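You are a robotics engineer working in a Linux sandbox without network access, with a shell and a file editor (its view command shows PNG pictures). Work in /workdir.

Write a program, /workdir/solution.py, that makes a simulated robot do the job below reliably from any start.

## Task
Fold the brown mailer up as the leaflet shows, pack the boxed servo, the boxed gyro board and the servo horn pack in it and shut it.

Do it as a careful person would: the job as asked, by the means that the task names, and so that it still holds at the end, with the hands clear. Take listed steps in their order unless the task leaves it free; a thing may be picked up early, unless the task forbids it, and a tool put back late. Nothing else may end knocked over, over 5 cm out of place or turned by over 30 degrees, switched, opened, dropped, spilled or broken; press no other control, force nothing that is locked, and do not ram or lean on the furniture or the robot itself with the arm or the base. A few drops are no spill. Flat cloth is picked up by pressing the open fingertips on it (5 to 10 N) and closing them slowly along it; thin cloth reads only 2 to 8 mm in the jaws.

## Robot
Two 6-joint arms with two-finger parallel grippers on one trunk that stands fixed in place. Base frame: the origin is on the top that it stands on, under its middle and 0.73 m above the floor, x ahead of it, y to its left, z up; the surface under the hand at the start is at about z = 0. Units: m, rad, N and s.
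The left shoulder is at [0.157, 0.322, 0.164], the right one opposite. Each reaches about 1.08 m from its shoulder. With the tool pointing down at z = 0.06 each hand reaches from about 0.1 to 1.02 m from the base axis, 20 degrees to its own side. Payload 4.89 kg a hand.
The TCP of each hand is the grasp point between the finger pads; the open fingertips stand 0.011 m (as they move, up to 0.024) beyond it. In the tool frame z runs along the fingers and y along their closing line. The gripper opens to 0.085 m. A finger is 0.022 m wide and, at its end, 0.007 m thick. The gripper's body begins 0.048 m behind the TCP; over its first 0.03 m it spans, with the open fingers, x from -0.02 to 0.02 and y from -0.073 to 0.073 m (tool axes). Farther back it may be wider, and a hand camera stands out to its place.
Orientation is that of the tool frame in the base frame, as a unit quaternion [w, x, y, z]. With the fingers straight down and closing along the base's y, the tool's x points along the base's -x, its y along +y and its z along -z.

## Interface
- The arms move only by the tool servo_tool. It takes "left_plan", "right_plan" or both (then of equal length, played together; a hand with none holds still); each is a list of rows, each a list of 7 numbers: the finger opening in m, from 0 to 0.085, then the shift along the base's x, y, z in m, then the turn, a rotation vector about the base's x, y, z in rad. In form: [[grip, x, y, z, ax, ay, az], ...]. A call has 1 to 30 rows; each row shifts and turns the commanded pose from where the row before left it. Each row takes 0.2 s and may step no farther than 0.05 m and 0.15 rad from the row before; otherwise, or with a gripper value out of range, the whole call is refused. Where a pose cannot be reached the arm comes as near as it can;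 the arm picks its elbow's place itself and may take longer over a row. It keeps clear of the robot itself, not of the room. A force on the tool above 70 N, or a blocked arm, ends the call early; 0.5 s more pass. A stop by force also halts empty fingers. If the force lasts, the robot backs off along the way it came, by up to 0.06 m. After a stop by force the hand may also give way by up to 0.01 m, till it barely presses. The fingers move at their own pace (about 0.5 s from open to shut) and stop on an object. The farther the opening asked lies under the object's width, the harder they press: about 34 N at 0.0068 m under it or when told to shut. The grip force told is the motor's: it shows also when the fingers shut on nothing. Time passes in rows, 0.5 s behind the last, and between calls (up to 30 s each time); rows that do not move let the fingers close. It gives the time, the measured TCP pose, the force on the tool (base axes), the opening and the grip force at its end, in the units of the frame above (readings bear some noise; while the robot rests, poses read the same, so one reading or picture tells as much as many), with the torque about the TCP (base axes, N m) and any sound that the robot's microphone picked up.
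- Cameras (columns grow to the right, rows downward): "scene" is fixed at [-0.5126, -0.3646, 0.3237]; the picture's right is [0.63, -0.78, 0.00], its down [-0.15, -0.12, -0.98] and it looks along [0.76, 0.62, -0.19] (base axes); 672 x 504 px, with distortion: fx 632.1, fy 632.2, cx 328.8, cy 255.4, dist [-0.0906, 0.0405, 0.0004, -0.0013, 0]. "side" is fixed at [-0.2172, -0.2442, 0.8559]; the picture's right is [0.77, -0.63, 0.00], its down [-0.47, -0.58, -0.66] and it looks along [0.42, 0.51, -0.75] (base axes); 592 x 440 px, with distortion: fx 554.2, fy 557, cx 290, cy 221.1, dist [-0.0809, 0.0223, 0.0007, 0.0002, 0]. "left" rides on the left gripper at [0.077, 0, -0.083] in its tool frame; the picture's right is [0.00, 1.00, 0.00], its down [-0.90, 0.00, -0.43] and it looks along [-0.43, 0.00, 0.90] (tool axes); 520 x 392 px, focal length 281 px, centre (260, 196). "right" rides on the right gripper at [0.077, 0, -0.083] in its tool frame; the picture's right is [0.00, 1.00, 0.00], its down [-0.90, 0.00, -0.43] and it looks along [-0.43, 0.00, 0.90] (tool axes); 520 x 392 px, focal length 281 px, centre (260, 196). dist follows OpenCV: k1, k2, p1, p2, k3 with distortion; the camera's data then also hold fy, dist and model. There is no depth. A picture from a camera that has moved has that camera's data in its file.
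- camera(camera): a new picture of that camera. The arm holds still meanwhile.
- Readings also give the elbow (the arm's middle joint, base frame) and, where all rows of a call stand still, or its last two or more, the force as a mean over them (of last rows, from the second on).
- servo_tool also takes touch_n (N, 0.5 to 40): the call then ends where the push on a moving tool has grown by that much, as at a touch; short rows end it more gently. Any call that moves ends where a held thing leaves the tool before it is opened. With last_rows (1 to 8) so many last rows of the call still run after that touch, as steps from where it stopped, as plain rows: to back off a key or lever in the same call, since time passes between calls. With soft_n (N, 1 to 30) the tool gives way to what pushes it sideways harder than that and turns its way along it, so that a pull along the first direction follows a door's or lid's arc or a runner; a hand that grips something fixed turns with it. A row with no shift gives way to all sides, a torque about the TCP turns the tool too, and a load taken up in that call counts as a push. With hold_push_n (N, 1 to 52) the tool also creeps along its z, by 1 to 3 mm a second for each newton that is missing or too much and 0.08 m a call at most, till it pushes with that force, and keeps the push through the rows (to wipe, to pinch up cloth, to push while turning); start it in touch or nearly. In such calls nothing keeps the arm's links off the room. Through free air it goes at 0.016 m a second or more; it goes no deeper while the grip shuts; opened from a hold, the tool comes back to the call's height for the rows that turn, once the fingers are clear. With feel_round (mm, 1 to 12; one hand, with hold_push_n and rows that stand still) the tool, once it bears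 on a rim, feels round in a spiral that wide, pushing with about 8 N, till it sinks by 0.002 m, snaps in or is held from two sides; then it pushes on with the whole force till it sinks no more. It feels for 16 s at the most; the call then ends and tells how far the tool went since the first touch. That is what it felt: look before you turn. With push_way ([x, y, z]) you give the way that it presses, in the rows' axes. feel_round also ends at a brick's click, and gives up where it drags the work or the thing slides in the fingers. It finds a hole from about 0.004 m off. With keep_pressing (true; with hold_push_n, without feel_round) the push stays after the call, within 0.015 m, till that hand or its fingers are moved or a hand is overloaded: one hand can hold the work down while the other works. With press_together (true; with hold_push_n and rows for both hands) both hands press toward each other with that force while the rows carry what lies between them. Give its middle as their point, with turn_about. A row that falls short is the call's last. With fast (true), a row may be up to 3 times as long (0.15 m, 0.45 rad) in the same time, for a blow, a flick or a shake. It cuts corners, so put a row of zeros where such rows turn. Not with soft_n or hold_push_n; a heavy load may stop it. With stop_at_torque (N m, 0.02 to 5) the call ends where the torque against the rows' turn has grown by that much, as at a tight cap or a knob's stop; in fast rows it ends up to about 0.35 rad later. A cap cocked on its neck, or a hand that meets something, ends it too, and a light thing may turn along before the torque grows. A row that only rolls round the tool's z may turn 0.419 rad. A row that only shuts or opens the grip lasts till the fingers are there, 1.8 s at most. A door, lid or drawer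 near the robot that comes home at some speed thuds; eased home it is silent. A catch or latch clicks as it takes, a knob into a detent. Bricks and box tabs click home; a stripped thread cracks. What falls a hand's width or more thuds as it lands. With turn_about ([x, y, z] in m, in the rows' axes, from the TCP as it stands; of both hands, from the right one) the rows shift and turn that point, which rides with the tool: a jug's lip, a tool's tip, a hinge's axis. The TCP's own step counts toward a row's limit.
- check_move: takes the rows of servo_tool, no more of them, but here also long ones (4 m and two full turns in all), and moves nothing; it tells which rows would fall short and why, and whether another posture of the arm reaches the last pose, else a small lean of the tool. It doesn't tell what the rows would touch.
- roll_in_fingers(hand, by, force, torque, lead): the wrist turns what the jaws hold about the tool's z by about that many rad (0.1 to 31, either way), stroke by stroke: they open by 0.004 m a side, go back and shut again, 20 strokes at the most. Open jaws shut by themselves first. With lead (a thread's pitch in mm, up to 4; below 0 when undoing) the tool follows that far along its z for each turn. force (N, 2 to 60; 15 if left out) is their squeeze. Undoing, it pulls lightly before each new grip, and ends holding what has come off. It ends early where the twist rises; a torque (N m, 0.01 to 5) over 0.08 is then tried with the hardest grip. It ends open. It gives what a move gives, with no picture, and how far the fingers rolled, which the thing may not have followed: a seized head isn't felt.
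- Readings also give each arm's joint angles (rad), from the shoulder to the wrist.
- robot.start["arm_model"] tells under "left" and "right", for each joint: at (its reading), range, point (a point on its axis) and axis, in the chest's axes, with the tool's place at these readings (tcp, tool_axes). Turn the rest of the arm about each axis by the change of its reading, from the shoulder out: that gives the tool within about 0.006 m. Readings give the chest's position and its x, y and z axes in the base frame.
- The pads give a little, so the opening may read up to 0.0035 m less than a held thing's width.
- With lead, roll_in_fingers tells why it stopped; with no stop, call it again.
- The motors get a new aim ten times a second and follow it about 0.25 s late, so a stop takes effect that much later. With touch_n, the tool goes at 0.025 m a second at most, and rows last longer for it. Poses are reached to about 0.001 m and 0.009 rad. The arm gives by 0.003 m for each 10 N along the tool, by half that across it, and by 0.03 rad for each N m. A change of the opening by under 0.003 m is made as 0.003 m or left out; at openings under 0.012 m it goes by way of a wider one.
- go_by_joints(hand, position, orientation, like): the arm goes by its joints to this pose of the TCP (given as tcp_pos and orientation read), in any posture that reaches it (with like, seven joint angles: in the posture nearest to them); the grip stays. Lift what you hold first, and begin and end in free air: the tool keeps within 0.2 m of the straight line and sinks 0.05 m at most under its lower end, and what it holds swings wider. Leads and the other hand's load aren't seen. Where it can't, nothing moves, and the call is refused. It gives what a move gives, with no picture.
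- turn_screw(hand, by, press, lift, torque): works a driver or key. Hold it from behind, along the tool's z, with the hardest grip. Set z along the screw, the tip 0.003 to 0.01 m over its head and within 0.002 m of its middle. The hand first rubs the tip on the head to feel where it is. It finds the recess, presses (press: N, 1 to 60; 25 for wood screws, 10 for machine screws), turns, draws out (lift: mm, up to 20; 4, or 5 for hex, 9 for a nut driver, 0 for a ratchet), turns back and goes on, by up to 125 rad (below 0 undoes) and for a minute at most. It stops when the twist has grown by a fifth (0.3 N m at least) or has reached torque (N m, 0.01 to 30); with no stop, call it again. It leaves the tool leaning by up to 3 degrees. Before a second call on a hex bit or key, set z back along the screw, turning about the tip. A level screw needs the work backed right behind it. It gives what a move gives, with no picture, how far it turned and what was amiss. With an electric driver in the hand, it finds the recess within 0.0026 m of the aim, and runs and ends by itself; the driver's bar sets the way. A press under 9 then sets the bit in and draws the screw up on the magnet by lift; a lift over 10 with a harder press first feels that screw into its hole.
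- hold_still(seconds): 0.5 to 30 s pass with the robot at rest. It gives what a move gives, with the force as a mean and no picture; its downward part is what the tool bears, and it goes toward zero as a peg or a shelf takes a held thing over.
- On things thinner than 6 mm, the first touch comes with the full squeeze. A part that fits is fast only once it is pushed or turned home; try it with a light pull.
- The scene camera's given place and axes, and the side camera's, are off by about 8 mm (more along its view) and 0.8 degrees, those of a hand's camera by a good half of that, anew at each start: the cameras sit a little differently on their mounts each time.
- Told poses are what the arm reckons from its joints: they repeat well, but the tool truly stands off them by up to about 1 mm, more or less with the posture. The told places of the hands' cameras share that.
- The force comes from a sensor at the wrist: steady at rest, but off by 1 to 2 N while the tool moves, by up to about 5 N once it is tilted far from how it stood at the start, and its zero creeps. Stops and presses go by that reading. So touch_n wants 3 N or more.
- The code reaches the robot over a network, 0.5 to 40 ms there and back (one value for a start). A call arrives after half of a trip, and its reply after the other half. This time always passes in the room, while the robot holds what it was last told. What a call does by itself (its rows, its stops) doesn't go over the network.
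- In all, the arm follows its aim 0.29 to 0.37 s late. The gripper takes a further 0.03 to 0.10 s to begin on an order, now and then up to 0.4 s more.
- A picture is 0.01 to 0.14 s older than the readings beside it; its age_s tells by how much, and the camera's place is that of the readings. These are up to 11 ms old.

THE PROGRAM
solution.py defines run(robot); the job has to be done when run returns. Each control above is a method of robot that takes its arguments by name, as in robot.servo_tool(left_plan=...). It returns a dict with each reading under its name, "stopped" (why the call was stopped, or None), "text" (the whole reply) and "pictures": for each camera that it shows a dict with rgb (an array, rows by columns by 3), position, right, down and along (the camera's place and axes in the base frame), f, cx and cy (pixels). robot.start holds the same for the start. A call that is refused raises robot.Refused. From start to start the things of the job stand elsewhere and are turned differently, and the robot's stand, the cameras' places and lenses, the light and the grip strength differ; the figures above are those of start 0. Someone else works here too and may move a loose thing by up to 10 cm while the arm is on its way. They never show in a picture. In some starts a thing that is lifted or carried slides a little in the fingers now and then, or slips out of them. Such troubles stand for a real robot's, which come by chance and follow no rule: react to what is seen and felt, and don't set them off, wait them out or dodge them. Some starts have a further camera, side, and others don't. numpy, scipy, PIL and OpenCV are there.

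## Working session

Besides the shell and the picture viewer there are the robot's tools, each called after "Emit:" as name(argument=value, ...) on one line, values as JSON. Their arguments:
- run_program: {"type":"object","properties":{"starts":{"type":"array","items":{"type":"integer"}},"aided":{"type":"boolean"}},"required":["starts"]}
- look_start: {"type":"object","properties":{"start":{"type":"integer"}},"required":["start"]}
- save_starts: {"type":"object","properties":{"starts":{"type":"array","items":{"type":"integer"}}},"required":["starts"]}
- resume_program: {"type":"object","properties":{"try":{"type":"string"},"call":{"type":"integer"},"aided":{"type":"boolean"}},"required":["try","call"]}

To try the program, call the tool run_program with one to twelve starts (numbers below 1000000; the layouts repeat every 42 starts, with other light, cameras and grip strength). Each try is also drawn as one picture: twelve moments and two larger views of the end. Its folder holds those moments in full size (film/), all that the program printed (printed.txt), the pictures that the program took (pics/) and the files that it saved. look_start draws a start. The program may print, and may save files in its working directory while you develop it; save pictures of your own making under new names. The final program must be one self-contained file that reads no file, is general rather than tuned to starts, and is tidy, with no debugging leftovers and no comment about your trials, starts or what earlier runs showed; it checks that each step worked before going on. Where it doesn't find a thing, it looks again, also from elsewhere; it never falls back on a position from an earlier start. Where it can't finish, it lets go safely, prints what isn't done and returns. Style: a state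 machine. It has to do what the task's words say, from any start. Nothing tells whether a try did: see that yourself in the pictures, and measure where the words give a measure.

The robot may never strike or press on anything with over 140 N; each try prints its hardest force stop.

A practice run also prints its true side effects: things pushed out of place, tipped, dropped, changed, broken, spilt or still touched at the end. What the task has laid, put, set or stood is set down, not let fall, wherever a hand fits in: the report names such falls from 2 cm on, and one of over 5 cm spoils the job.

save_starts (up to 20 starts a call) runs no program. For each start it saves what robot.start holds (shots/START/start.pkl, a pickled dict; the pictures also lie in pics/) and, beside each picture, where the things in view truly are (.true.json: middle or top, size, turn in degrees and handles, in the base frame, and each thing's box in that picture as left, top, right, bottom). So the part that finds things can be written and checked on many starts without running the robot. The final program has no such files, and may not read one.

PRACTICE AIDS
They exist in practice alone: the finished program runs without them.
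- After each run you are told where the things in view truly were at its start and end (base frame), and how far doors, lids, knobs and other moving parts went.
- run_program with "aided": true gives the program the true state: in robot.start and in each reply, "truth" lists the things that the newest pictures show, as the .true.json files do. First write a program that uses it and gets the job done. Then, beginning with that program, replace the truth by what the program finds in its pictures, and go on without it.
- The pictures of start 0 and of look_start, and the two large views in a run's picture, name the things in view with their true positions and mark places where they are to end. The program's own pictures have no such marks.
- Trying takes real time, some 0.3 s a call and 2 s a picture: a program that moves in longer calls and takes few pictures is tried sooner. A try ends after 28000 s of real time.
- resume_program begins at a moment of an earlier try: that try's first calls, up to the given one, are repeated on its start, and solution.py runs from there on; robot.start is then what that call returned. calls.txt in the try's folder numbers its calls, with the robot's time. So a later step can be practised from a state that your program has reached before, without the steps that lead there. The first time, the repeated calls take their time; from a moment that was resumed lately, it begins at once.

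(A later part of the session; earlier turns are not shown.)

```bash
cd /workdir && cat parts/p9_work.py
```

```text
# ---------------------------------------------------------------- working

SKIMMING = 0.001


class Worker:
    """Carries strokes out, moves the mailer and the parts about, and keeps the scene up to date."""

    def __init__(self, robot):
        self.arms = Arms(robot)
        self.eyes = Eyes(self.arms)
        self.scene = None
        self.holder, self.hold = None, None
        self.carrier, self.load = None, None
        self.trails = {hand: [] for hand in HANDS}
        self.rests = {hand: 0 for hand in HANDS}
        self.just_found = False

    # moving

    def cloud(self):
        return self.scene.cloud() if self.scene else UNSEEN_ROOF

    def travel(self, hand, pose):
        self.trails[hand] = []
        for _ in range(3):
            arrived = self.arms.travel(hand, pose, self.cloud(), 0.035 if hand == self.carrier else 0.02)
            self.check_load()
            if arrived:
                return
        raise Trouble(f"the {hand} hand did not get to its place")

    def retire(self, hand):
        pose = skeleton(hand, RESTS[self.rests[hand]])[0]
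        if self.arms.miss(hand, pose) > 0.01:
            self.travel(hand, pose)

    def make_way(self, fit):
        self.rests[other(fit.hand)] = fit.rest

    def go(self, hand, pose, opening=None):
        """Takes a hand to a pose, with the other one out of the way unless it holds the mailer."""
        if self.holder != other(hand):
            self.retire(other(hand))
        if opening is not None:
            self.arms.grip[hand] = opening
        self.travel(hand, pose)

    def through(self, hand, keys, step, **options):
        """Goes through (pose, opening) keys; card that slips off the fingers on the way is no reason to stop."""
        self.trails[hand] += keys
        for _ in range(8):
            poses, openings = zip(*keys)
            if self.arms.follow(hand, poses, step, None if hand == self.carrier else openings, **options):
                return
            self.check_load()
            if "left the tool" not in self.arms.reading["stopped"]:
                break
            reached = np.argmin([self.arms.miss(hand, pose) + abs(self.arms.opening(hand) - opening) for pose, opening in keys])
            keys = keys[min(reached + 1, len(keys) - 1):]
        misses = [self.arms.miss(hand, pose) for pose, _ in self.trails[hand]]
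        del self.trails[hand][max(1, int(np.argmin(misses))):]
        raise Trouble(f"the {hand} hand was stopped")

    def play(self, hand, keys, step=0.02, frame=None, shift=0.0, **options):
        placed = [((frame or self.scene.mailer).place(pose), opening) for pose, opening, _ in keys]
        self.through(hand, [((place + shift, axes), opening) for (place, axes), opening in placed], step, **options)

    def feel_down(self, hand, depth, force=4):
        if self.arms.shift(hand, -depth * UP, 0.002, touch_n=force):
            raise Trouble(f"the {hand} hand felt nothing under it")

    def approach(self, hand, stroke):
        """Comes to the start of a stroke on the mailer, with a last glance at it on the way."""
        pose, opening, _ = stroke.parts["come"][0]
        self.go(hand, self.scene.mailer.place(pose), None if hand == self.carrier else opening)
        self.glance(hand)
        self.play(hand, stroke.parts["come"])

    def leave(self, hand, stroke):
        self.play(hand, stroke.parts["leave"], 0.025)
        self.trails[hand] = []

    def back_out(self):
        """Puts down what is carried, and takes both hands out of the mailer the way they went in."""
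        if self.carrier:
            self.put_aside()
        for hand in sorted(HANDS, key=lambda name: name == self.holder):
            if hand == self.holder:
                self.release()
            elif self.trails[hand]:
                poses, openings = zip(*self.trails[hand][::-1])
                self.trails[hand], self.arms.aim[hand] = [], self.arms.pose(hand)
                self.arms.follow(hand, poses, 0.012, openings)

    # looking

    def view(self, points, distance, slants, hands=HANDS, least=0.75):
        """A picture of the points from the best free place, or None; a hand that hides too many of them lets go."""
        if self.holder:
            neighbours = {other(self.holder): self.arms.body(self.holder)}
            share, hand, pose = self.eyes.best_view(neighbours, points, distance, slants, self.cloud())
            if share < least:
                self.release()
        if not self.holder:
            neighbours = {hand: RESTING[other(hand)][self.rests[other(hand)]] for hand in hands}
            share, hand, pose = self.eyes.best_view(neighbours, points, distance, slants, self.cloud())
        if hand is None:
            return None
        self.go(hand, pose)
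        return self.eyes.take(hand)

    def survey(self, slants):
        """Finds the table, what stands on it, the flat mailer and the parts."""
        for hand in HANDS:
            self.arms.shift(hand, max(0.0, CLEAR_HEIGHT - self.arms.aim[hand][0][2]) * UP, 0.045)
        pairs = []
        for hand, spot in SURVEY:
            first = self.view(np.array([*spot, 0.0]) + 0.28 * PATCH, SURVEY_HEIGHT, slants, (hand,))
            if first:
                place, axes = self.arms.aim[hand]
                self.arms.follow(hand, [(place + [-0.035, 0.035, 0], axes)] * 2, 0.03)
                pairs.append((first, self.eyes.take(hand)))
        pictures = [picture for pair in pairs for picture in pair]
        self.eyes.settle_colours(pictures)
        blank = self.eyes.find_blank(pictures)
        if blank is None:
            raise Trouble("the mailer is not in sight")
        standing = np.vstack([standing_points(*pair) for pair in pairs])
        table = Scene(table_bounds(pictures[::2], blank), FAR_AWAY, blank)
        parts = {name: part for name in PARTS for part in [best_part(pictures, name, table)] if part}
        known = cKDTree(np.vstack([blank.cloud()] + [part.cloud() for part in parts.values()])[:, :2])
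        standing = standing[(standing[:, 2] > 0.07) | (known.query(standing[:, :2])[0] > 0.015)]
        self.scene = Scene((table.low, table.high), obstacle_cloud(standing), blank)
        self.scene.parts = parts

    def glance(self, hand):
        """Makes sure, by a picture from where the hand is, that nobody has moved the mailer."""
        if not self.holder and not self.just_found:
            found = fit_mailer([self.eyes.take(hand)], self.scene.mailer, self.eyes.mounts, (14, 8, 4))
            if found.count > 40 and (found.agreement < 0.25 or found.mailer.apart(self.scene.mailer) > 0.008):
                raise Trouble("the mailer is not where it was")

    def look(self, expected=None, doubtful=()):
        """Measures the mailer's place and the folds that should have come to the expected angles; gives the pictures."""
        belief = self.scene.mailer = self.scene.mailer.bent(expected or {})
        views = [FROM_ABOVE, *(from_aside(belief, *bearings) for bearings in ((45, 135), (225, 315), (0,), (180,)))]
        pictures = []
        for count, slants in enumerate(views, 1):
            pictures += filter(None, [self.view(belief.cloud()[::8], 0.42, slants, least=0.5 if pictures else 0.75)])
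            if pictures and count in ((1, 3) if is_flat(belief.folds) and not doubtful else (3, 5)):
                mailer = self.eyes.measure(pictures, belief, doubtful or list(expected or ()))
                if mailer:
                    self.scene.mailer = mailer
                    return pictures
        raise Trouble("the mailer does not look as it should")

    def find_part(self, name):
        """Looks for a part where it was last, and then all over the table."""
        last = self.scene.parts.pop(name, None)
        spots = [(last.centre[:2], 0.4)] if last else []
        spots += [(spot, 0.5) for _, spot in SURVEY]
        for slants in (FROM_ABOVE, FROM_AROUND):
            for spot, distance in spots:
                picture = self.view(np.array([*spot, 0.0]) + 0.4 * distance * PATCH, distance, slants)
                part = picture and best_part([picture], name, self.scene, last)
                if part:
                    self.scene.parts[name] = part
                    return part
        raise Trouble(f"the {name} is not in sight")

    # holding and moving the mailer

    def take_hold(self, hand, hold):
        if (hand, hold.spot) == (self.holder, self.hold and self.hold.spot):
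            return
        self.release()
        self.approach(hand, hold)
        self.holder, self.hold = hand, hold
        if "press" in hold.notes:
            self.arms.shift(hand, -0.02 * UP, 0.004, touch_n=5)
            self.arms.stand(hand, 6, hold_push_n=hold.notes["press"], keep_pressing=True, push_way=[0, 0, -1])
            held = self.arms.force(hand)[2] > 0.5 * hold.notes["press"]
        else:
            self.arms.set_grip(hand, 0.0, 3)
            held = 0.0012 < self.arms.opening(hand) < 0.006
            self.scene.mailer = self.scene.mailer.bent({"front": 90.0})
        if not held:
            raise Trouble("the mailer is not held")

    def release(self):
        if self.holder:
            hand, keys = self.holder, self.hold.parts["come"]
            self.holder, self.hold = None, None
            self.arms.set_grip(hand, keys[0][1], 3)
            self.play(hand, keys[::-1], 0.03)
            self.trails[hand] = []

    def prepare(self, operation, *later):
        """A fit for an operation, with the mailer moved to where there is one and the parts out of the way."""
        scene, fit = self.scene, None
        if self.holder:
            kept = [hold for hold in operation.holds if hold.spot == self.hold.spot]
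            fit = kept and scene.fit(scene.mailer, Operation(operation.strokes, kept, (other(self.holder),)), 0.003)
        fit = fit or scene.fit(scene.mailer, operation)
        if not fit:
            self.carry(operation, *later)
            fit = scene.fit(scene.mailer, operation, -0.004)
            if not fit:
                raise NoWay("the arms have no room")
        self.clear_away(footprint(scene.mailer, fit, operation.card))
        if fit.hold:
            self.take_hold(other(fit.hand), fit.hold)
        else:
            self.release()
        self.make_way(fit)
        return fit

    def carry(self, *operations):
        """Slides the mailer, held by its front wall, to the nearest place that suits the operations."""
        self.release()
        for count in range(len(operations), 0, -1):
            for station in itertools.islice(self.scene.stations([Operation(carrying_strokes(self.scene.mailer.folds)), *operations[:count]], self.scene.mailer, 0.012), 6):
                plan = self.scene.plan_carry(self.scene.mailer, station)
                if plan:
                    fit, places = plan
                    low = card_dots(station.folds)
                    self.clear_away(np.vstack([place.world(low[low[:, 2] < 30]) for place in places]))
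                    self.make_way(fit)
                    self.take_hold(fit.hand, fit.stroke)
                    grip = fit.stroke.parts["hold"][0][0]
                    arrived = self.arms.follow(fit.hand, [place.place(grip) for place in places], 0.014)
                    stand = min(places, key=lambda place: self.arms.miss(fit.hand, place.place(grip)))
                    self.scene.mailer = Mailer(stand.centre, stand.yaw, self.scene.mailer.folds)
                    if not arrived or not self.arms.squeezes(fit.hand):
                        raise Trouble("the mailer did not come along")
                    self.release()
                    return
        raise NoWay("there is no place with room for the arms")

    def push_blank(self, fit):
        hand, stroke = fit.hand, fit.stroke
        self.make_way(fit)
        self.approach(hand, stroke)
        self.feel_down(hand, 0.016)
        keys = stroke.parts["push"]
        table = self.arms.pose(hand)[0][2] - keys[0][0][0][2]
        self.arms.shift(hand, SKIMMING * UP)
        self.play(hand, keys, 0.01, shift=(table + SKIMMING) * UP)
        self.leave(hand, stroke)

    # handling the parts

    def clear_away(self, busy):
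        """Parks the parts that lie in the way."""
        tree = cKDTree(busy[:, :2])
        for name, part in list(self.scene.parts.items()):
            if tree.query(part.cloud()[:, :2])[0].min() < 0.025:
                self.park(name, busy)

    def park(self, name, busy=FAR_AWAY):
        self.release()
        plan = self.scene.plan_parking(self.scene.parts[name], busy)
        if plan is None:
            raise NoWay(f"the {name} cannot be moved")
        grasp, *parking = plan
        self.pick(name, grasp)
        self.set_on_table(*parking)

    def pick(self, name, grasp):
        hand, keys, span = grasp.hand, grasp.stroke.parts["come"], grasp.stroke.notes["span"]
        expected = self.scene.parts[name]
        self.make_way(grasp)
        self.go(hand, expected.place(keys[0][0]), keys[0][1])
        part = best_part([self.eyes.take(hand)], name, self.scene, expected)
        if part is None or np.linalg.norm(part.centre - expected.centre) > 0.02:
            self.find_part(name)
            raise Trouble(f"the {name} has been moved")
        self.scene.parts[name] = part
        if not self.scene.fit_grasp(part, [grasp.stroke], (hand,)):
            raise Trouble(f"the {name} lies out of this grasp's reach")
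        self.play(hand, keys, frame=part)
        self.arms.set_grip(hand, span - 0.004, 4)
        if not self.arms.squeezes(hand) or abs(self.arms.opening(hand) - span) > 0.005:
            raise Trouble(f"the {name} is not in the fingers")
        self.carrier, self.load = hand, (name, grasp.stroke)
        del self.scene.parts[name]
        self.play(hand, keys[::-1], frame=part)
        self.check_load()

    def check_load(self):
        """Notes a part that has slipped out of the fingers as lying under the hand."""
        hand = self.carrier
        if hand and not self.arms.squeezes(hand):
            name = self.load[0]
            self.carrier, self.load, self.trails[hand] = None, None, self.trails[hand][:1]
            self.scene.parts[name] = Part(name, self.arms.tip(hand), 0.0)
            raise Trouble(f"the {name} has slipped out")

    def set_down(self, frame, keys, opening):
        """Lowers the carried part along the keys till it bears, and lets go of it."""
        hand = self.carrier
        self.play(hand, keys, frame=frame)
        self.arms.shift(hand, -0.022 * UP, 0.002, touch_n=3)
        self.check_load()
        self.carrier, self.load = None, None
        self.arms.set_grip(hand, opening, 3)

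    def set_on_table(self, place, fit):
        hand, (name, stroke) = self.carrier, self.load
        first, _, (last, opening, folds) = keys = stroke.parts["come"]
        self.make_way(fit)
        self.go(hand, place.place(first[0]))
        self.set_down(place, [first, ((last[0] + 0.012 * UP, last[1]), opening, folds)], opening)
        self.scene.parts[name] = place
        self.play(hand, keys[-2::-1], frame=place)
        self.trails[hand] = []

    def put_aside(self):
        """Sets the carried part down on the nearest free place of the table."""
        hand, (name, stroke) = self.carrier, self.load
        self.through(hand, self.trails[hand][:1] or [(self.arms.pose(hand), 0.0)], 0.012)
        parking = self.scene.free_place(Part(name, self.arms.tip(hand), 0.0), hand, stroke, FAR_AWAY)
        if parking is None:
            raise Trouble(f"there is no free place for the {name}")
        self.set_on_table(*parking)
```

```bash
cd /workdir && cat parts/pa_job.py exp/aid.py
```

```text
# ---------------------------------------------------------------- the job

STANDING = 72.0
CREASE_TIME = 6.0
# Where each part is set down across the mailer, and where it is pushed to.
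BERTHS = {"servo horn pack": (26, 51), "boxed gyro board": (-26, -50), "boxed servo": (1, 1)}
MOST_TRIES = {"place_blank": 30, "recover": 15, "pack": 8}


def ear_operation(folds, side, wall):
    strokes = back_ear_strokes if wall == "back" else front_ear_strokes
    return Operation(strokes(folds, side), front_holds(folds, side))


def side_operation(strokes, folds, side):
    return Operation(strokes(folds, side), front_holds(folds, side))


class Job(Worker):
    """A state machine: each state does one step, and what is then seen decides on the next state."""

    def __init__(self, robot):
        super().__init__(robot)
        self.packed = set()
        self.station = None
        self.upset = self.pressed = self.righted = False
        self.tries = Counter()

    @property
    def folds(self):
        return self.scene.mailer.folds

    def next_state(self):
        """The first step that is not done, as its name and what it is about; None when all is done."""
        if self.upset:
            return "recover",
        if self.scene is None:
            return "search",
        folds = self.folds
        for name in PARTS:
            if name not in self.scene.parts and name not in self.packed:
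                return "seek", name
        if folds["front"] < 55:
            return ("raise_front",) if self.blank_suits(self.scene.mailer, 0.002) else ("place_blank",)
        if not self.pressed:
            return ("raise_back",) if folds["back"] < 62 else ("press_back",)
        sides = sorted(SIDES, key=lambda side: -SIDES[side] * np.cos(self.scene.mailer.yaw))
        for side, wall in itertools.product(sides, ("back", "front")):
            if folds[f"{side} {wall} ear"] < STANDING:
                return "fold_ear", side, wall
        for side in sorted(sides, key=lambda side: folds[side + " outer"] < 25):
            if not is_rolled(folds, side):
                if folds[side + " outer"] < 25:
                    return "lift_side", side
                return ("roll_side", side) if self.righted or folds["back"] > 87 else ("right_back", side)
        for name in BERTHS:
            if name not in self.packed:
                return "pack", name
        if folds["back"] + folds["lid"] > 172:
            return None
        for side in sides:
            if folds[side + " wing"] < STANDING:
                return "fold_wing", side
        return ("bend_flap",) if folds["flap"] < 22 else ("shut_lid",)

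    def run(self):
        try:
            while state := self.next_state():
                self.step(state)
            print("The mailer is packed and shut.")
        except Trouble as trouble:
            print(f"The mailer is not finished: {trouble}. Packed so far: {', '.join(sorted(self.packed)) or 'nothing'}.")
        for action, *about in ([self.back_out], *([self.retire, hand] for hand in HANDS)):
            try:
                action(*about)
            except Trouble as trouble:
                print(f"While clearing off, {trouble}.")

    def step(self, state):
        name, *about = state
        self.tries[state] += 1
        if self.tries[state] > MOST_TRIES.get(name, 5) or self.tries["no way", state] > 2:
            raise Trouble(f"the step '{' '.join(state)}' does not work")
        print(*state)
        try:
            getattr(self, name)(*about)
            self.upset, self.just_found = False, name == "recover"
        except Trouble as trouble:
            print(f"  {trouble}")
            self.tries["no way", state] += isinstance(trouble, NoWay)
            self.upset = True

    # states

    def recover(self):
        self.back_out()
        if self.scene:
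            pictures = self.look(doubtful=loose_folds(self.folds))
            for name in PARTS:
                self.note_packed(name, pictures)

    def note_packed(self, name, pictures):
        if all(is_rolled(self.folds, side) for side in SIDES) and lies_within(pictures, name, self.scene.mailer):
            self.packed.add(name)
            self.scene.parts.pop(name, None)

    def search(self):
        self.survey(FROM_ABOVE if self.tries["search",] % 2 else FROM_AROUND)

    def seek(self, name):
        self.find_part(name)

    def front_operation(self):
        return Operation(front_strokes(self.folds), base_holds(self.folds))

    @cached_property
    def back_stations(self):
        folds = self.folds | {"front": sprung_back(FRONT_TOP)}
        operations = [Operation(carrying_strokes(folds)), Operation(back_strokes(folds, FIRST_LIFT), side_holds(folds))]
        return list(itertools.islice(self.scene.stations(operations, Placed(BETWEEN_ARMS, self.scene.mailer.yaw), 0.03), 3))

    def blank_suits(self, blank, room=STATION_ROOM):
        """Whether the front wall can be raised there, and the mailer then be slid on by it to raise the back."""
        raised = Mailer(blank.centre, blank.yaw, {"front": sprung_back(FRONT_TOP)})
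        return self.scene.fit(blank, self.front_operation(), room, room) and any(
            self.scene.plan_carry(raised, station) for station in self.back_stations)

    def place_blank(self):
        """One push of the flat blank toward a place where both arms have room to raise the front wall."""
        scene = self.scene
        stations = filter(self.blank_suits, scene.stations([self.front_operation()], scene.mailer, 0.04))
        for station in itertools.chain(filter(None, [self.station]), itertools.islice(stations, 4)):
            plan = scene.plan_pushes(station, self.blank_suits)
            if plan:
                break
        else:
            raise NoWay("the blank cannot be pushed to a place with room for the arms")
        self.station = station
        self.clear_away(np.vstack([footprint(places[0], fit) for fit, places in plan]
                                  + [place.world(FLAT_CARD) for _, places in plan for place in places]))
        fit, places = plan[0]
        self.push_blank(fit)
        scene.mailer = places[-1]
        self.look()

    def crease(self, fit, step=0.008, seconds=CREASE_TIME):
        """Folds a panel beyond its place, keeps it there so that the crease sets, and tells where it should come back to."""
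        self.play(fit.hand, fit.stroke.parts["fold"], step)
        self.arms.wait(seconds)
        self.play(fit.hand, fit.stroke.parts["back"])
        self.leave(fit.hand, fit.stroke)
        return {name: angle for name, angle in fit.stroke.parts["leave"][-1][2].items() if angle != fit.stroke.folds[name]}

    def raise_panel(self, fit, force):
        """Finds a flat panel's edge by touch, works the fingers under it and folds it up."""
        hand, stroke, mailer = fit.hand, fit.stroke, self.scene.mailer
        self.approach(hand, stroke)
        if "walk" in stroke.parts:
            self.feel_down(hand, 0.016)
            inward = mailer.axes @ stroke.notes["inward"]
            self.arms.stand(hand, 16, hold_push_n=force, push_way=inward.tolist())
            offset = self.arms.pose(hand)[0] - mailer.place(stroke.parts["felt"][0][0])[0]
            if abs(offset @ inward) > 0.007:
                raise Trouble("the card's edge was not felt")
            self.play(hand, stroke.parts["walk"], shift=offset)
        return self.crease(fit)

    def raise_front(self):
        expected = self.raise_panel(self.prepare(self.front_operation()), 10)
        self.release()
        self.look(expected | {side + " front ear": -8.0 for side in SIDES}, ["front"])

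    def raise_back(self):
        """Raises the back wall by the flap's edge; where the arms lack room to do it at once, in two goes."""
        folds = self.folds
        operation = Operation(back_strokes(folds, BACK_LIFT), side_holds(folds))
        if folds["back"] < 30 and not self.scene.fit(self.scene.mailer, operation):
            operation = Operation(back_strokes(folds, FIRST_LIFT), side_holds(folds))
        self.look({"back": self.raise_panel(self.prepare(operation), 9)["back"] - 7})

    def press_back(self):
        again = self.tries["press_back",] > 1
        fit = self.prepare(Operation(back_press_strokes(self.folds, 24 if again else 21), side_holds(self.folds)))
        self.approach(fit.hand, fit.stroke)
        self.crease(fit, 0.006)
        self.look({"back": 90.0} | {side + " back ear": -18.0 for side in SIDES})
        self.pressed = self.folds["back"] > (78 if again else 86)

    def fold_ear(self, side, wall):
        later = [ear_operation(self.folds | {side + " back ear": 95}, side, "front")] if wall == "back" else []
        fit = self.prepare(ear_operation(self.folds, side, wall), *later)
        self.approach(fit.hand, fit.stroke)
        self.crease(fit, 0.006)
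        self.look({f"{side} {wall} ear": 92.0}, ["back", f"{side} {wall} ear"])

    def lift_side(self, side):
        if self.folds[side + " top"] > 20:
            raise NoWay(f"the {side} wall has fallen back outside the ears")
        lifted_folds = self.folds | {side + " outer": 40}
        fit = self.prepare(side_operation(lift_strokes, self.folds, side), side_operation(roll_strokes, lifted_folds, side),
                           side_operation(upright_strokes, lifted_folds, side))
        self.raise_panel(fit, 7)
        self.look({side + " outer": 40.0}, [side + " outer", *(name for name in loose_folds(self.folds) if name == "back")])

    def right_back(self, side):
        righting, rolling = (side_operation(strokes, self.folds, side) for strokes in (upright_strokes, roll_strokes))
        if not self.scene.fit(self.scene.mailer, rolling, 0.002):
            self.carry(rolling, righting)
        fit = self.prepare(righting, rolling)
        self.approach(fit.hand, fit.stroke)
        self.crease(fit, 0.006, 2)
        self.righted = True
        self.look({"back": 88.0})

    def roll_side(self, side):
        """Rolls the inner wall over the ears, draws it down till its tabs click, and presses it home."""
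        fit = self.prepare(side_operation(roll_strokes, self.folds, side))
        hand, stroke, arms = fit.hand, fit.stroke, self.arms
        self.approach(hand, stroke)
        clicks, self.righted = arms.clicks, False
        self.play(hand, stroke.parts["fold"], 0.008)
        self.play(hand, stroke.parts["shut"], 0.005)
        arms.set_grip(hand, 0.0, 3)
        for _ in range(3):
            arms.set_grip(hand, PINCH_OPEN, 3)
            self.play(hand, stroke.parts["leave"][:1], 0.004, shift=0.003 * UP)
            arms.set_grip(hand, 0.007, 3)
            for _ in range(4):
                if arms.clicks < clicks + 2:
                    arms.shift(hand, -0.003 * UP, 0.001)
            if arms.clicks >= clicks + 2:
                break
        arms.set_grip(hand, PINCH_OPEN, 3)
        self.leave(hand, stroke)
        if arms.clicks > clicks:
            self.play(hand, stroke.parts["seat"], 0.01)
            arms.shift(hand, -0.016 * UP, 0.002, touch_n=4)
            arms.stand(hand, 8, hold_push_n=18, push_way=[0, 0, -1])
            arms.shift(hand, 0.05 * UP)
            self.trails[hand] = []
            self.look(dict.fromkeys(boxed_in(side), 90.0), [side + " outer", "back"])
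        else:
            self.look(dict(zip(side_panels(side), (50.0, *SPRUNG_ROLL))), [side + " outer", "back"])

    def pack(self, name):
        scene = self.scene
        hands = [hand for hand in HANDS if scene.fit_grasp(scene.parts[name], packing_grasps(name), (hand,))]
        if not hands:
            self.park(name)
            return
        fit = self.prepare(Operation(packing_strokes(self.folds, name, *BERTHS[name]), hands=hands))
        grasp = scene.fit_grasp(scene.parts[name], packing_grasps(name), (fit.hand,))
        if not grasp:
            raise Trouble(f"the {name} is out of reach")
        self.pick(name, grasp)
        hand, keys = fit.hand, fit.stroke.parts
        self.make_way(fit)
        self.go(hand, scene.mailer.place(keys["come"][0][0]))
        self.glance(hand)
        self.set_down(scene.mailer, keys["come"][:-1], keys["leave"][0][1])
        if "push" in keys:
            self.play(hand, keys["leave"][:1])
            self.play(hand, keys["push"][:1], 0.01)
            self.play(hand, keys["push"][1:], 0.008)
            self.trails[hand] = []
        else:
            self.leave(hand, fit.stroke)
        self.note_packed(name, self.look())

    def fold_wing(self, side):
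        fit = self.prepare(side_operation(wing_strokes, self.folds, side))
        self.approach(fit.hand, fit.stroke)
        self.look(self.crease(fit))

    def bend_flap(self):
        holds = top_holds(self.folds)
        fit = self.prepare(Operation(flap_strokes(self.folds), holds), Operation(lid_strokes(self.folds | {"flap": 40}), holds))
        self.approach(fit.hand, fit.stroke)
        self.arms.set_grip(fit.hand, fit.stroke.parts["fold"][0][1], 3)
        self.look({"flap": self.crease(fit, seconds=3)["flap"]})

    def shut_lid(self):
        fit = self.prepare(Operation(lid_strokes(self.folds), top_holds(self.folds)))
        hand, keys = fit.hand, fit.stroke.parts
        self.approach(hand, fit.stroke)
        self.play(hand, keys["fold"] + keys["back"], 0.006)
        self.play(hand, keys["shut"], 0.005)
        self.arms.shift(hand, -0.008 * UP, 0.002, touch_n=6)
        self.leave(hand, fit.stroke)
        self.release()
        self.look({"lid": 90.0, "flap": 90.0}, ["lid"])


def run(robot):
    Job(robot).run()


# ---- development helpers
import pickle, os, time, traceback
np.set_printoptions(suppress=True, legacy='1.25')
RESUME, STOP, TROUBLES = None, None, 5
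def truth_of(res):
    t = res.get('truth') or []; t = t['things'] if isinstance(t, dict) else t
    return {x['name'].replace('brown mailer ', ''): x for x in t}
def short(n): return n.replace('front wall','front').replace('back wall','back').replace('tuck flap','flap').replace('outer wall','outer').replace('inner wall','inner').replace('wall top','top').replace('lid wing','wing')
def abbr(n): return ''.join(w[0] for w in n.split()).upper() if ' ' in n else n
def notes(r): return [l[:110] for l in r['text'].split('\n') if l and not l.startswith(('t:', 'left_', 'right_', 'chest', 'left joints', 'right joints', 'stops so far'))]
def ps(m): return f'({m.centre[0]:.3f},{m.centre[1]:.3f},{m.yaw/DEG%360:.1f})'
def true_mailer(t):
    f = {short(k): v['now'] for k, v in t.items() if 'now' in v and short(k) in PANELS}; pose = None
    for k in ('front wall', 'back wall'):
        if k in t:
            a = np.array(t[k]['axis']); yaw = np.arctan2(a[1], a[0]) + (np.pi if k == 'front wall' else 0)
            pose = (np.array(t[k]['pivot']) + turn(yaw * UP)[:, 1] * (0.0565 if k == 'front wall' else -0.0565), yaw)
    if 'brown mailer' in t: pose = (t['brown mailer']['centre'], t['brown mailer']['yaw'] * DEG)
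    return pose, f
FITS = []; _measure = measure_mailer
def measure_mailer(*a):
    FITS.append(_measure(*a))
    if FITS[-1].agreement < GOOD_FIT: print(f'    poor fit {FITS[-1].agreement:.2f}/{FITS[-1].count} of {len(a[0])} pictures')
    return FITS[-1]
class Spy:
    def __init__(s, robot): s.robot = robot; s.start = robot.start; s.Refused = robot.Refused; s.last = None; s.n = 0
    def __getattr__(s, name):
        def call(**k):
            r = s.last = getattr(s.robot, name)(**k); s.n += 1
            if name != 'camera' and ((r['stopped'] and 'touch_n' not in k) or 'heard' in r['text']): print(f'    #{s.n} t={r["t"]}', notes(r))
            return r
        return call
class DevJob(Job):
    def __init__(s, robot):
        s.spy = Spy(robot); Job.__init__(s, s.spy); s.tag = ''; s.t = {}; s.log = []; s.k = 0; take = s.eyes.take
        def logged(hand):
            p = take(hand); r = s.spy.last; t = truth_of(r); s.t.update(t); m = s.scene and s.scene.mailer
            d = {k: v for k, v in r['pictures'][hand].items() if k != 'rgb'}
            s.log.append(dict(hand=hand, data=d, png=cv2.imencode('.png', p.rgb)[1], joints={h: s.arms.joints(h) for h in HANDS}, opening={h: s.arms.opening(h) for h in HANDS},
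                              truth=t, tag=s.tag, state=s.now, n=s.spy.n, belief=m and (m.centre, m.yaw, dict(m.folds)), mounts={h: s.eyes.mounts.errors.reshape(2, 6)[k] for k, h in enumerate(HANDS)}, greys=dict(s.eyes.greys)))
            return p
        s.eyes.take = logged; s.now = None; s.cpu = time.process_time()
    def flush(s):
        if s.log: pickle.dump(s.log, open(f'log_{s.k:03d}.pkl', 'wb')); s.log = []
    def next_state(s):
        s.flush(); s.k += 1; sc = s.scene
        pickle.dump(dict(scene=sc and ((sc.low, sc.high), sc.obstacles, (sc.mailer.centre, sc.mailer.yaw, sc.mailer.folds), {n: (p.centre, p.yaw) for n, p in sc.parts.items()}),
                         packed=s.packed, righted=s.righted, pressed=s.pressed, upset=s.upset, rests=s.rests, mounts=(s.eyes.mounts.errors, s.eyes.mounts.sureness), greys=s.eyes.greys, grip=s.arms.grip, holder=s.holder,
                         hold=s.hold and (s.hold.folds, s.hold.touches, s.hold.notes, s.hold.parts)), open(f'state_{s.spy.n:04d}.pkl', 'wb'))
        s.now = Job.next_state(s)
        print(f'== #{s.spy.n} t={s.arms.reading["t"]:.0f} cpu={time.process_time() - s.cpu:.0f} {time.strftime("%H:%M:%S")}', end=' ')
        if STOP and s.now and s.now[0] == STOP: raise Trouble('dev stop')
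        if s.tries['recover',] > TROUBLES: raise Trouble('dev stop: troubles')
        return s.now
    def resume(s, path):
        d = pickle.load(open(path, 'rb')); b, o, m, parts = d['scene']
        s.scene = Scene(b, o, Mailer(*m)); s.scene.parts = {n: Part(n, *v) for n, v in parts.items()}
        s.packed, s.eyes.greys, s.arms.grip, s.holder = (d[k] for k in ('packed', 'greys', 'grip', 'holder'))
        s.pressed, s.righted, s.upset, s.rests = d.get('pressed', False), d.get('righted', False), d.get('upset', False), d.get('rests', s.rests)
        s.eyes.mounts = Mounts(np.concatenate([d['mounts'][h] for h in HANDS])) if isinstance(d['mounts'], dict) else Mounts(*d['mounts'])
        if d['hold']: f, t, n, p = d['hold']; s.hold = Stroke(f, t, **n); s.hold.parts = p
    def compare(s, tag, folds=False):
        pose, f = true_mailer(s.t); m = s.scene.mailer
        if pose is None:
            if folds: print('   ', tag, ps(m), ' '.join(f'{abbr(k)}={v:.0f}' for k, v in m.folds.items() if abs(v) > 3 and abs(v - 90) > 3))
            return None
        e = Mailer(*pose, m.folds | f); d = e.local(m.centre); tilt = s.t.get('brown mailer', {}).get('tilt')
        if folds or e.apart(m) > 0.0025:
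            print('   ', tag, ps(e), f'err {d[0]:.1f},{d[1]:.1f},{wrap(m.yaw - e.yaw) / DEG:.1f}', f'tilt {tilt}' if tilt else '',
                  ' '.join(f'{abbr(k)}={v:.0f}({m.folds[k]:.0f})' for k, v in sorted(f.items()) if abs(v - m.folds[k]) > 4 or (k == 'back' and v > 5)) if folds else '')
        return e
    def survey(s, slants):
        s.tag = 'survey'; Job.survey(s, slants); s.compare('survey', True); sc = s.scene
        print('    table', np.round([*sc.low, *sc.high], 2), 'obstacles', len(sc.obstacles), np.round([*sc.obstacles[:-1].min(0, initial=9), *sc.obstacles[:-1].max(0, initial=-9)], 2),
              {n[-5:]: (round(np.linalg.norm(p.centre[:2] - s.t[n]['centre'][:2]) * 1000), round(wrap(2 * (p.yaw - s.t[n]['yaw'] * DEG)) / 2 / DEG)) for n, p in sc.parts.items() if n in s.t})
    def glance(s, hand):
        s.tag = 'glance'; s.t = {}
        try: Job.glance(s, hand)
        except Trouble: s.compare('glance', True); raise
        if s.t: s.compare('glance')
        s.tag = ''
    def look(s, *a, **k):
        s.tag = 'look'; s.t = {}; measure = s.eyes.measure
        try: return Job.look(s, *a, **k)
        finally: s.compare(f'look {FITS[-1].agreement:.2f}/{FITS[-1].count}' if FITS else 'look', True); s.tag = ''
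    def prepare(s, op, *l):
        f = Job.prepare(s, op, *l); print(f'    fit {f.hand[0]}{op.strokes.index(f.stroke)} hold {[h.spot for h in op.holds].index(f.hold.spot) if f.hold else None} room {f.room * 1000:.0f} #{s.spy.n}'); return f
    def carry(s, *ops):
        Job.carry(s, *ops); print(f'    carried to {ps(s.scene.mailer)} #{s.spy.n}')
    def park(s, name, busy=FAR_AWAY):
        s.tag = 'park'; Job.park(s, name, busy); print(f'    parked {name[-5:]} {ps(s.scene.parts[name])} #{s.spy.n}')
    def push_blank(s, fit):
        print('    push', fit.hand, np.round(fit.stroke.parts['push'][0][0][0][:2] * 1000), '->', np.round(fit.stroke.parts['push'][-1][0][0][:2] * 1000)); Job.push_blank(s, fit)
    def place_blank(s):
        look = s.look
        def told(**k): print('    predicted', ps(s.scene.mailer), 'station', ps(s.station)); look(**k)
        s.look = told
        try: Job.place_blank(s)
        finally: del s.look
def run(robot):
    job = DevJob(robot)
    if RESUME: job.resume(RESUME)
    try: job.run()
    except Exception: print(traceback.format_exc()[-900:])
    job.flush(); print('calls', job.spy.n, 't', job.arms.reading['t'], 'cpu', round(time.process_time() - job.cpu))
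```

```bash
cd /workdir && ls runs | tail -12; ls runs/057_start1 | head -30; cat runs/057_start1/printed.txt | cut -c1-260
```

```text
053_start6
054_start23
055_start23
056_start23
057_start1
057_start12
057_start17
057_start23
057_start26
057_start33
057_start38
057_start5
calls.txt
film
film.png
log_001.pkl
log_002.pkl
log_003.pkl
log_004.pkl
log_005.pkl
log_006.pkl
log_007.pkl
log_008.pkl
log_009.pkl
pics
printed.txt
solution.py
state_0000.pkl
state_0028.pkl
state_0050.pkl
state_0107.pkl
state_0114.pkl
state_0119.pkl
state_0124.pkl
state_0129.pkl
state_0134.pkl
state_0139.pkl
== #0 t=0 cpu=0 16:42:46 search
    survey (0.337,-0.200,115.0) err -0.5,0.9,-0.2  
    table [-0.05 -0.67  0.52  0.8 ] obstacles 122 [-0.11 -0.23  0.   -0.04 -0.16  0.09] {' pack': (2, 0), 'board': (2, -1), 'servo': (1, 0)}
== #28 t=43 cpu=141 16:53:56 raise_front
    fit r2 hold 3 room 13 #33
    look 0.95/757 (0.334,-0.202,113.0) err -0.6,0.4,0.1  LFE=-1(-8) RFE=-1(-8)
== #50 t=143 cpu=146 16:55:29 raise_back
    parked  pack (0.200,-0.600,328.9) #65
    parked board (0.440,-0.600,90.9) #78
    carried to (0.440,-0.160,75.0) #86
    fit r1 hold 1 room 14 #91
    #105 t=345.7 ['the right upper arm leant on something, up to 73 N', 'hardest press of base, trunk or arm so far: 68 N', 'stopped in row 9 (right hand): the arm was blocked (upper arm on something outside); the commanded pose is now']
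    #106 t=347.6 ['the right upper arm leant on something, up to 74 N', 'hardest press of base, trunk or arm so far: 68 N', 'stopped in row 8 (right hand): the arm was blocked (upper arm on something outside); the commanded pose is now']
    #107 t=348.8 ['the right upper arm leant on something, up to 73 N', 'hardest press of base, trunk or arm so far: 68 N', 'stopped in row 3 (right hand): the arm was blocked (upper arm on something outside); the commanded pose is now']
    look 0.95/757 (0.453,-0.164,79.0) err 1.4,13.5,-4.0  back=-0(47) front=83(90) LFE=-1(-8) lid=9(0) RFE=-1(-8)
  the right hand did not get to its place
== #107 t=349 cpu=187 17:00:03 recover
    #112 t=363.9 ['the right upper arm leant on something, up to 51 N', 'hardest press of base, trunk or arm so far: 68 N', 'stopped in row 8 (right hand): the arm was blocked (upper arm on something outside); the commanded pose is now']
    #113 t=366.0 ['the right upper arm leant on something, up to 88 N', 'hardest press of base, trunk or arm so far: 83 N', 'stopped in row 4 (right hand): the arm was blocked (upper arm on something outside); the commanded pose is now']
    #114 t=368.1 ['the right upper arm leant on something, up to 71 N', 'hardest press of base, trunk or arm so far: 83 N', 'stopped in row 8 (right hand): the arm was blocked (upper arm on something outside); the commanded pose is now']
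    look 0.95/757 (0.453,-0.164,79.0) err 1.4,13.5,-4.0  back=-0(47) front=83(90) LFE=-1(-8) lid=9(0)
  the right hand did not get to its place
== #114 t=368 cpu=189 17:00:17 recover
    #117 t=376.9 ['the right upper arm leant on something, up to 63 N', 'hardest press of base, trunk or arm so far: 83 N', 'stopped in row 9 (right hand): the arm was blocked (upper arm on something outside); the commanded pose is now']
    #118 t=379.9 ['the right upper arm leant on something, up to 74 N', 'hardest press of base, trunk or arm so far: 83 N', 'stopped in row 8 (right hand): the arm was blocked (upper arm on something outside); the commanded pose is now']
    #119 t=382.3 ['the right upper arm leant on something, up to 68 N', 'hardest press of base, trunk or arm so far: 83 N', 'stopped in row 6 (right hand): the arm was blocked (upper arm on something outside); the commanded pose is now']
    look 0.95/757 (0.453,-0.164,79.0) err 1.4,13.5,-4.0  back=-0(47) front=83(90) LFE=-1(-8) lid=9(0)
  the right hand did not get to its place
== #119 t=382 cpu=190 17:00:30 recover
    #122 t=391.5 ['the right upper arm leant on something, up to 65 N', 'hardest press of base, trunk or arm so far: 83 N', 'stopped in row 10 (right hand): the arm was blocked (upper arm on something outside); the commanded pose is no']
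    #123 t=394.4 ['the right upper arm leant on something, up to 71 N', 'hardest press of base, trunk or arm so far: 83 N', 'stopped in row 8 (right hand): the arm was blocked (upper arm on something outside); the commanded pose is now']
    #124 t=396.8 ['the right upper arm leant on something, up to 57 N', 'heard: click', 'hardest press of base, trunk or arm so far: 83 N', 'stopped in row 6 (right hand): the arm was blocked (upper arm on something outside); the commanded pose is now']
    look 0.95/757 (0.453,-0.164,79.0) err 1.4,13.5,-4.0  back=-0(47) front=83(90) LFE=-1(-8) lid=9(0)
  the right hand did not get to its place
== #124 t=397 cpu=191 17:00:39 recover
    #127 t=405.9 ['the right upper arm leant on something, up to 70 N', 'hardest press of base, trunk or arm so far: 83 N', 'stopped in row 8 (right hand): the arm was blocked (upper arm on something outside); the commanded pose is now']
    #128 t=409.3 ['the right upper arm leant on something, up to 75 N', 'hardest press of base, trunk or arm so far: 83 N', 'stopped in row 10 (right hand): the arm was blocked (upper arm on something outside); the commanded pose is no']
    #129 t=411.7 ['the right upper arm leant on something, up to 76 N', 'hardest press of base, trunk or arm so far: 83 N', 'stopped in row 6 (right hand): the arm was blocked (upper arm on something outside); the commanded pose is now']
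    look 0.95/757 (0.453,-0.164,79.0) err 1.4,13.5,-4.0  back=-0(47) front=83(90) LFE=-1(-8) lid=9(0)
  the right hand did not get to its place
== #129 t=412 cpu=192 17:00:51 recover
    #132 t=420.0 ['the right upper arm leant on something, up to 66 N', 'hardest press of base, trunk or arm so far: 83 N', 'stopped in row 8 (right hand): the arm was blocked (upper arm on something outside); the commanded pose is now']
    #133 t=422.1 ['the right upper arm leant on something, up to 70 N', 'hardest press of base, trunk or arm so far: 83 N', 'stopped in row 5 (right hand): the arm was blocked (upper arm on something outside); the commanded pose is now']
    #134 t=424.1 ['the right upper arm leant on something, up to 54 N', 'hardest press of base, trunk or arm so far: 83 N', 'stopped in row 7 (right hand): the arm was blocked (upper arm on something outside); the commanded pose is now']
    look 0.95/757 (0.453,-0.164,79.0) err 1.4,13.5,-4.0  back=-0(47) front=83(90) LFE=-1(-8) lid=9(0)
  the right hand did not get to its place
== #134 t=424 cpu=194 17:01:02 recover
    #137 t=431.7 ['the right upper arm leant on something, up to 59 N', 'hardest press of base, trunk or arm so far: 83 N', 'stopped in row 9 (right hand): the arm was blocked (upper arm on something outside); the commanded pose is now']
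    #138 t=434.6 ['the right upper arm leant on something, up to 57 N', 'hardest press of base, trunk or arm so far: 83 N', 'stopped in row 8 (right hand): the arm was blocked (upper arm on something outside); the commanded pose is now']
    #139 t=437.0 ['the right upper arm leant on something, up to 52 N', 'hardest press of base, trunk or arm so far: 83 N', 'stopped in row 6 (right hand): the arm was blocked; the commanded pose is now the measured one']
    look 0.95/757 (0.453,-0.164,79.0) err 1.4,13.5,-4.0  back=-0(47) front=83(90) LFE=-1(-8) lid=9(0)
  the right hand did not get to its place
== #139 t=437 cpu=195 17:01:12 The mailer is not finished: dev stop: troubles. Packed so far: nothing.
calls 140 t 442.5 cpu 196
```

```bash
cd /workdir && cat exp/lg.py; cat exp/mock.py | head -120; cat mock.sh
```

```text
import pickle,sys,time,glob
sys.path[:0]=['/workdir','/workdir/exp']
from solution import *
np.set_printoptions(suppress=True, legacy='1.25', precision=4)
def short(n): return n.replace('front wall','front').replace('back wall','back').replace('tuck flap','flap').replace('outer wall','outer').replace('inner wall','inner').replace('wall top','top').replace('lid wing','wing')
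def abbr(n): return ''.join(w[0] for w in n.split()).upper() if ' ' in n else n
def ps(m): return f'({m.centre[0]:.3f},{m.centre[1]:.3f},{m.yaw/DEG%360:.1f})'
def true_mailer(t):
    f = {short(k): v['now'] for k, v in t.items() if 'now' in v and short(k) in PANELS}; pose = None
    for k in ('front wall', 'back wall'):
        if k in t:
            a = np.array(t[k]['axis']); yaw = np.arctan2(a[1], a[0]) + (np.pi if k == 'front wall' else 0)
            pose = (np.array(t[k]['pivot']) + turn(yaw * UP)[:, 1] * (0.0565 if k == 'front wall' else -0.0565), yaw)
    if 'brown mailer' in t: pose = (t['brown mailer']['centre'], t['brown mailer']['yaw'] * DEG)
    return pose, f
def entries(run):
    run=glob.glob(f'/workdir/runs/{run}*')[0]
    return [e for f in sorted(glob.glob(run+'/log_*.pkl')) for e in pickle.load(open(f,'rb'))]
def pic_of(e):
    shapes=np.vstack([Body(h,e['joints'][h],e['opening'][h]).whole for h in HANDS]+[POLE])
    p=Picture(e['hand'],e['data']|{'rgb':cv2.imdecode(e['png'],1)},shapes); p.entry=e; p.mount(e['mounts'][e['hand']])
    if e['greys']: p.balance(e['greys'][e['hand']])
    return p
def sheet(ims,cols,name='tmp',scale=1):
    ims=[cv2.resize(i,None,fx=scale,fy=scale,interpolation=cv2.INTER_AREA) if scale!=1 else i for i in ims]
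    ims=[np.dstack([i]*3) if i.ndim==2 else i for i in ims]
    ims+= [ims[0]*0]*(-len(ims)%cols)
    cv2.imwrite(f'/workdir/v/{name}.jpg',np.vstack([np.hstack(ims[k:k+cols]) for k in range(0,len(ims),cols)])[:,:,::-1])
def label(im,t): im=im.copy(); cv2.putText(im,str(t),(4,16),0,0.55,(255,255,0),2); return im
if __name__=='__main__':
    run,a,b=sys.argv[1],int(sys.argv[2]),int(sys.argv[3]); E=[e for e in entries(run) if a<=e['n']<=b]
    if 'pics' in sys.argv:
        E=[e for e in E if 'all' in sys.argv or e['tag']!='extra']; sheet([label(cv2.imdecode(e['png'],1),f"{e['n']} {e['hand'][0]} {e['tag']}") for e in E],3 if len(E)<10 else 4,'tmp',1 if len(E)<10 else 0.8)
    else:
        for e in E:
            if e['tag']!='extra':
                pose,f=true_mailer(e['truth']); print(e['n'],e['state'],e['tag'],pose and ps(Mailer(*pose)),' '.join(f'{abbr(k)}={v:.0f}' for k,v in sorted(f.items()) if abs(v)>7 or k=='lid'))
import sys,time,io,contextlib,traceback; sys.path[:0]=['/tmp/mk','/workdir','/workdir/exp']
import solution as SOL
from pl import *
from common import start
class MockRobot:
    Refused=KeyError
    def __init__(s,i):
        st=start(i); s.start={k:v for k,v in st.items() if k!='pictures'}; a=Arms(s); s.p={h:a.pose(h) for h in HANDS}; s.w={h:0.085 for h in HANDS}; s.t=0; s.calls=0; s.pics=0; s.F={h:0 for h in HANDS}; s.q={}
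    def read(s,stopped=None,text=''):
        r={'t':s.t,'stopped':stopped,'text':text}; s.calls+=1
        for h in HANDS:
            q=solve_joints(h,s.p[h]); assert q is not None,('IK',h,s.p[h])
            x,y,z,w=Rotation.from_matrix(s.p[h][1]).as_quat()
            r.update({h+'_tcp_pos':s.p[h][0],h+'_orientation':[w,x,y,z],h+'_opening':s.w[h] or 0.003,h+'_finger_force':10,h+'_wrist_force':[0,0,s.F[h]],h+'_joint angles':np.insert(q,2,0)})
        return r
    def hold_still(s,seconds): s.t+=seconds; return s.read()
    def servo_tool(s,left_plan=None,right_plan=None,touch_n=None,hold_push_n=None,push_way=None,keep_pressing=False):
        h='left' if left_plan else 'right'; plan=left_plan or right_plan; assert 1<=len(plan)<=30; went=0; s.t+=0.5; s.F[h]=30*keep_pressing
        for row in plan:
            assert 0<=row[0]<=0.085 and np.linalg.norm(row[1:4])<=0.05 and np.linalg.norm(row[4:])<=0.15,row
            s.p[h]=(s.p[h][0]+row[1:4],turn(row[4:])@s.p[h][1]); s.w[h]=row[0]; s.t+=0.2; went+=np.linalg.norm(row[1:4])
            q=solve_joints(h,s.p[h]); assert q is not None,('IK row',h,np.round(s.q.get(h,0),2))
            if h in s.q and np.abs(q-s.q[h]).max()>0.6: print('  JUMP',h,np.round(s.q[h],2),np.round(q,2))
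            s.q[h]=q
            if touch_n and went>0.008: return s.read('touch')
        if hold_push_n and push_way[2]==0: s.p[h]=(s.p[h][0]+0.009*np.array(push_way),s.p[h][1])
        return s.read(text='heard: click, click' if row[0]==0.007 else '')
class MockJob(Job):
    def survey(s,slants):
        for hand in HANDS: s.arms.shift(hand,max(0.0,CLEAR_HEIGHT-s.arms.aim[hand][0][2])*UP,0.045)
        for hand,spot in SURVEY if s.full else ():
            if not s.view(np.array([*spot,0.0])+0.28*PATCH,SURVEY_HEIGHT,slants,(hand,)): print('  NO VIEW',hand,spot)
        s.scene=scene_of(s.i)
    def glance(s,hand): s.arms.robot.pics+=1
    def note_packed(s,name,pics):
        if name not in s.scene.parts: s.packed.add(name)
    def look(s,ex=None,doubtful=()):
        ex=ex or {}; m=s.scene.mailer; d=np.zeros(3)
        if not any(m.folds.values()) and not ex: d=s.rng.normal(size=3)*[0.008,0.008,0.06]
        m=s.scene.mailer=Mailer(m.centre[:2]+d[:2],m.yaw+d[2],m.folds|ex)
        for k,sl in enumerate([FROM_ABOVE,from_aside(m,45,135),from_aside(m,225,315)][:1 if is_flat(m.folds) else 3] if s.full else ()):
            h=s.holder
            if not s.view(m.cloud()[::8],0.42,sl,least=0.5 if k else 0.75): print('  NO VIEW',k)
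            if h and not s.holder: print('  [let go for view',k)
    def carry(s,*ops):
        t=time.time(); Job.carry(s,*ops); print(f'  carried {ps(s.scene.mailer)} {time.time()-t:.0f}s')
    def park(s,name,busy=FAR_AWAY):
        t=time.time(); Job.park(s,name,busy); print(f'  parked {name[-5:]} {ps(s.scene.parts[name])} {time.time()-t:.0f}s')
    def prepare(s,op,*l):
        f=Job.prepare(s,op,*l); print(f'  [{f.hand[0]}{op.strokes.index(f.stroke)} {f.room*1000:.0f} {ps(s.scene.mailer)}]'); return f
def one(a):
    i,full=a
    R=MockRobot(i); J=MockJob(R); J.i=i; J.full=full; J.rng=np.random.default_rng(i); t=time.time()
    def take(h): R.pics+=1; return True
    J.eyes.take=take; SOL.best_part=lambda pics,name,scene,near=None: near
    out=io.StringIO()
    with contextlib.redirect_stdout(out):
        try: J.run()
        except Exception: traceback.print_exc(file=out)
    txt=out.getvalue(); open(f'/tmp/mock_{i}.txt','w').write(txt)
    L=txt.split('\n'); bad=[l.strip() for l in L if l.startswith('  ') and not l.startswith(('  [','  carried','  parked','  File','   '))]
    return f"{i} cpu {time.time()-t:.0f} sim {R.t:.0f} calls {R.calls} pics {R.pics} push {txt.count('place_blank')} park {txt.count('parked')} carry {txt.count('carried')} | {L[-2][:120]} {dict(Counter(bad))}"
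if __name__=='__main__':
    from multiprocessing import Pool
    full='full' in sys.argv; ids=[int(a) for a in sys.argv[1:] if a.isdigit()] or range(42)
    for o in Pool(1 if "one" in sys.argv else 2).imap(one,[(i,full) for i in ids]): print(o[:900],flush=True)
#!/bin/bash
# builds a copy without dev files and runs the mock on it in the background
cd /workdir; mkdir -p /tmp/mk; cat parts/p[1-9a-c]_*.py > /tmp/mk/solution.py
OMP_NUM_THREADS=1 nohup nice -n 15 python3 exp/mock.py "$@" > /tmp/mock_all.txt 2>&1 &
```

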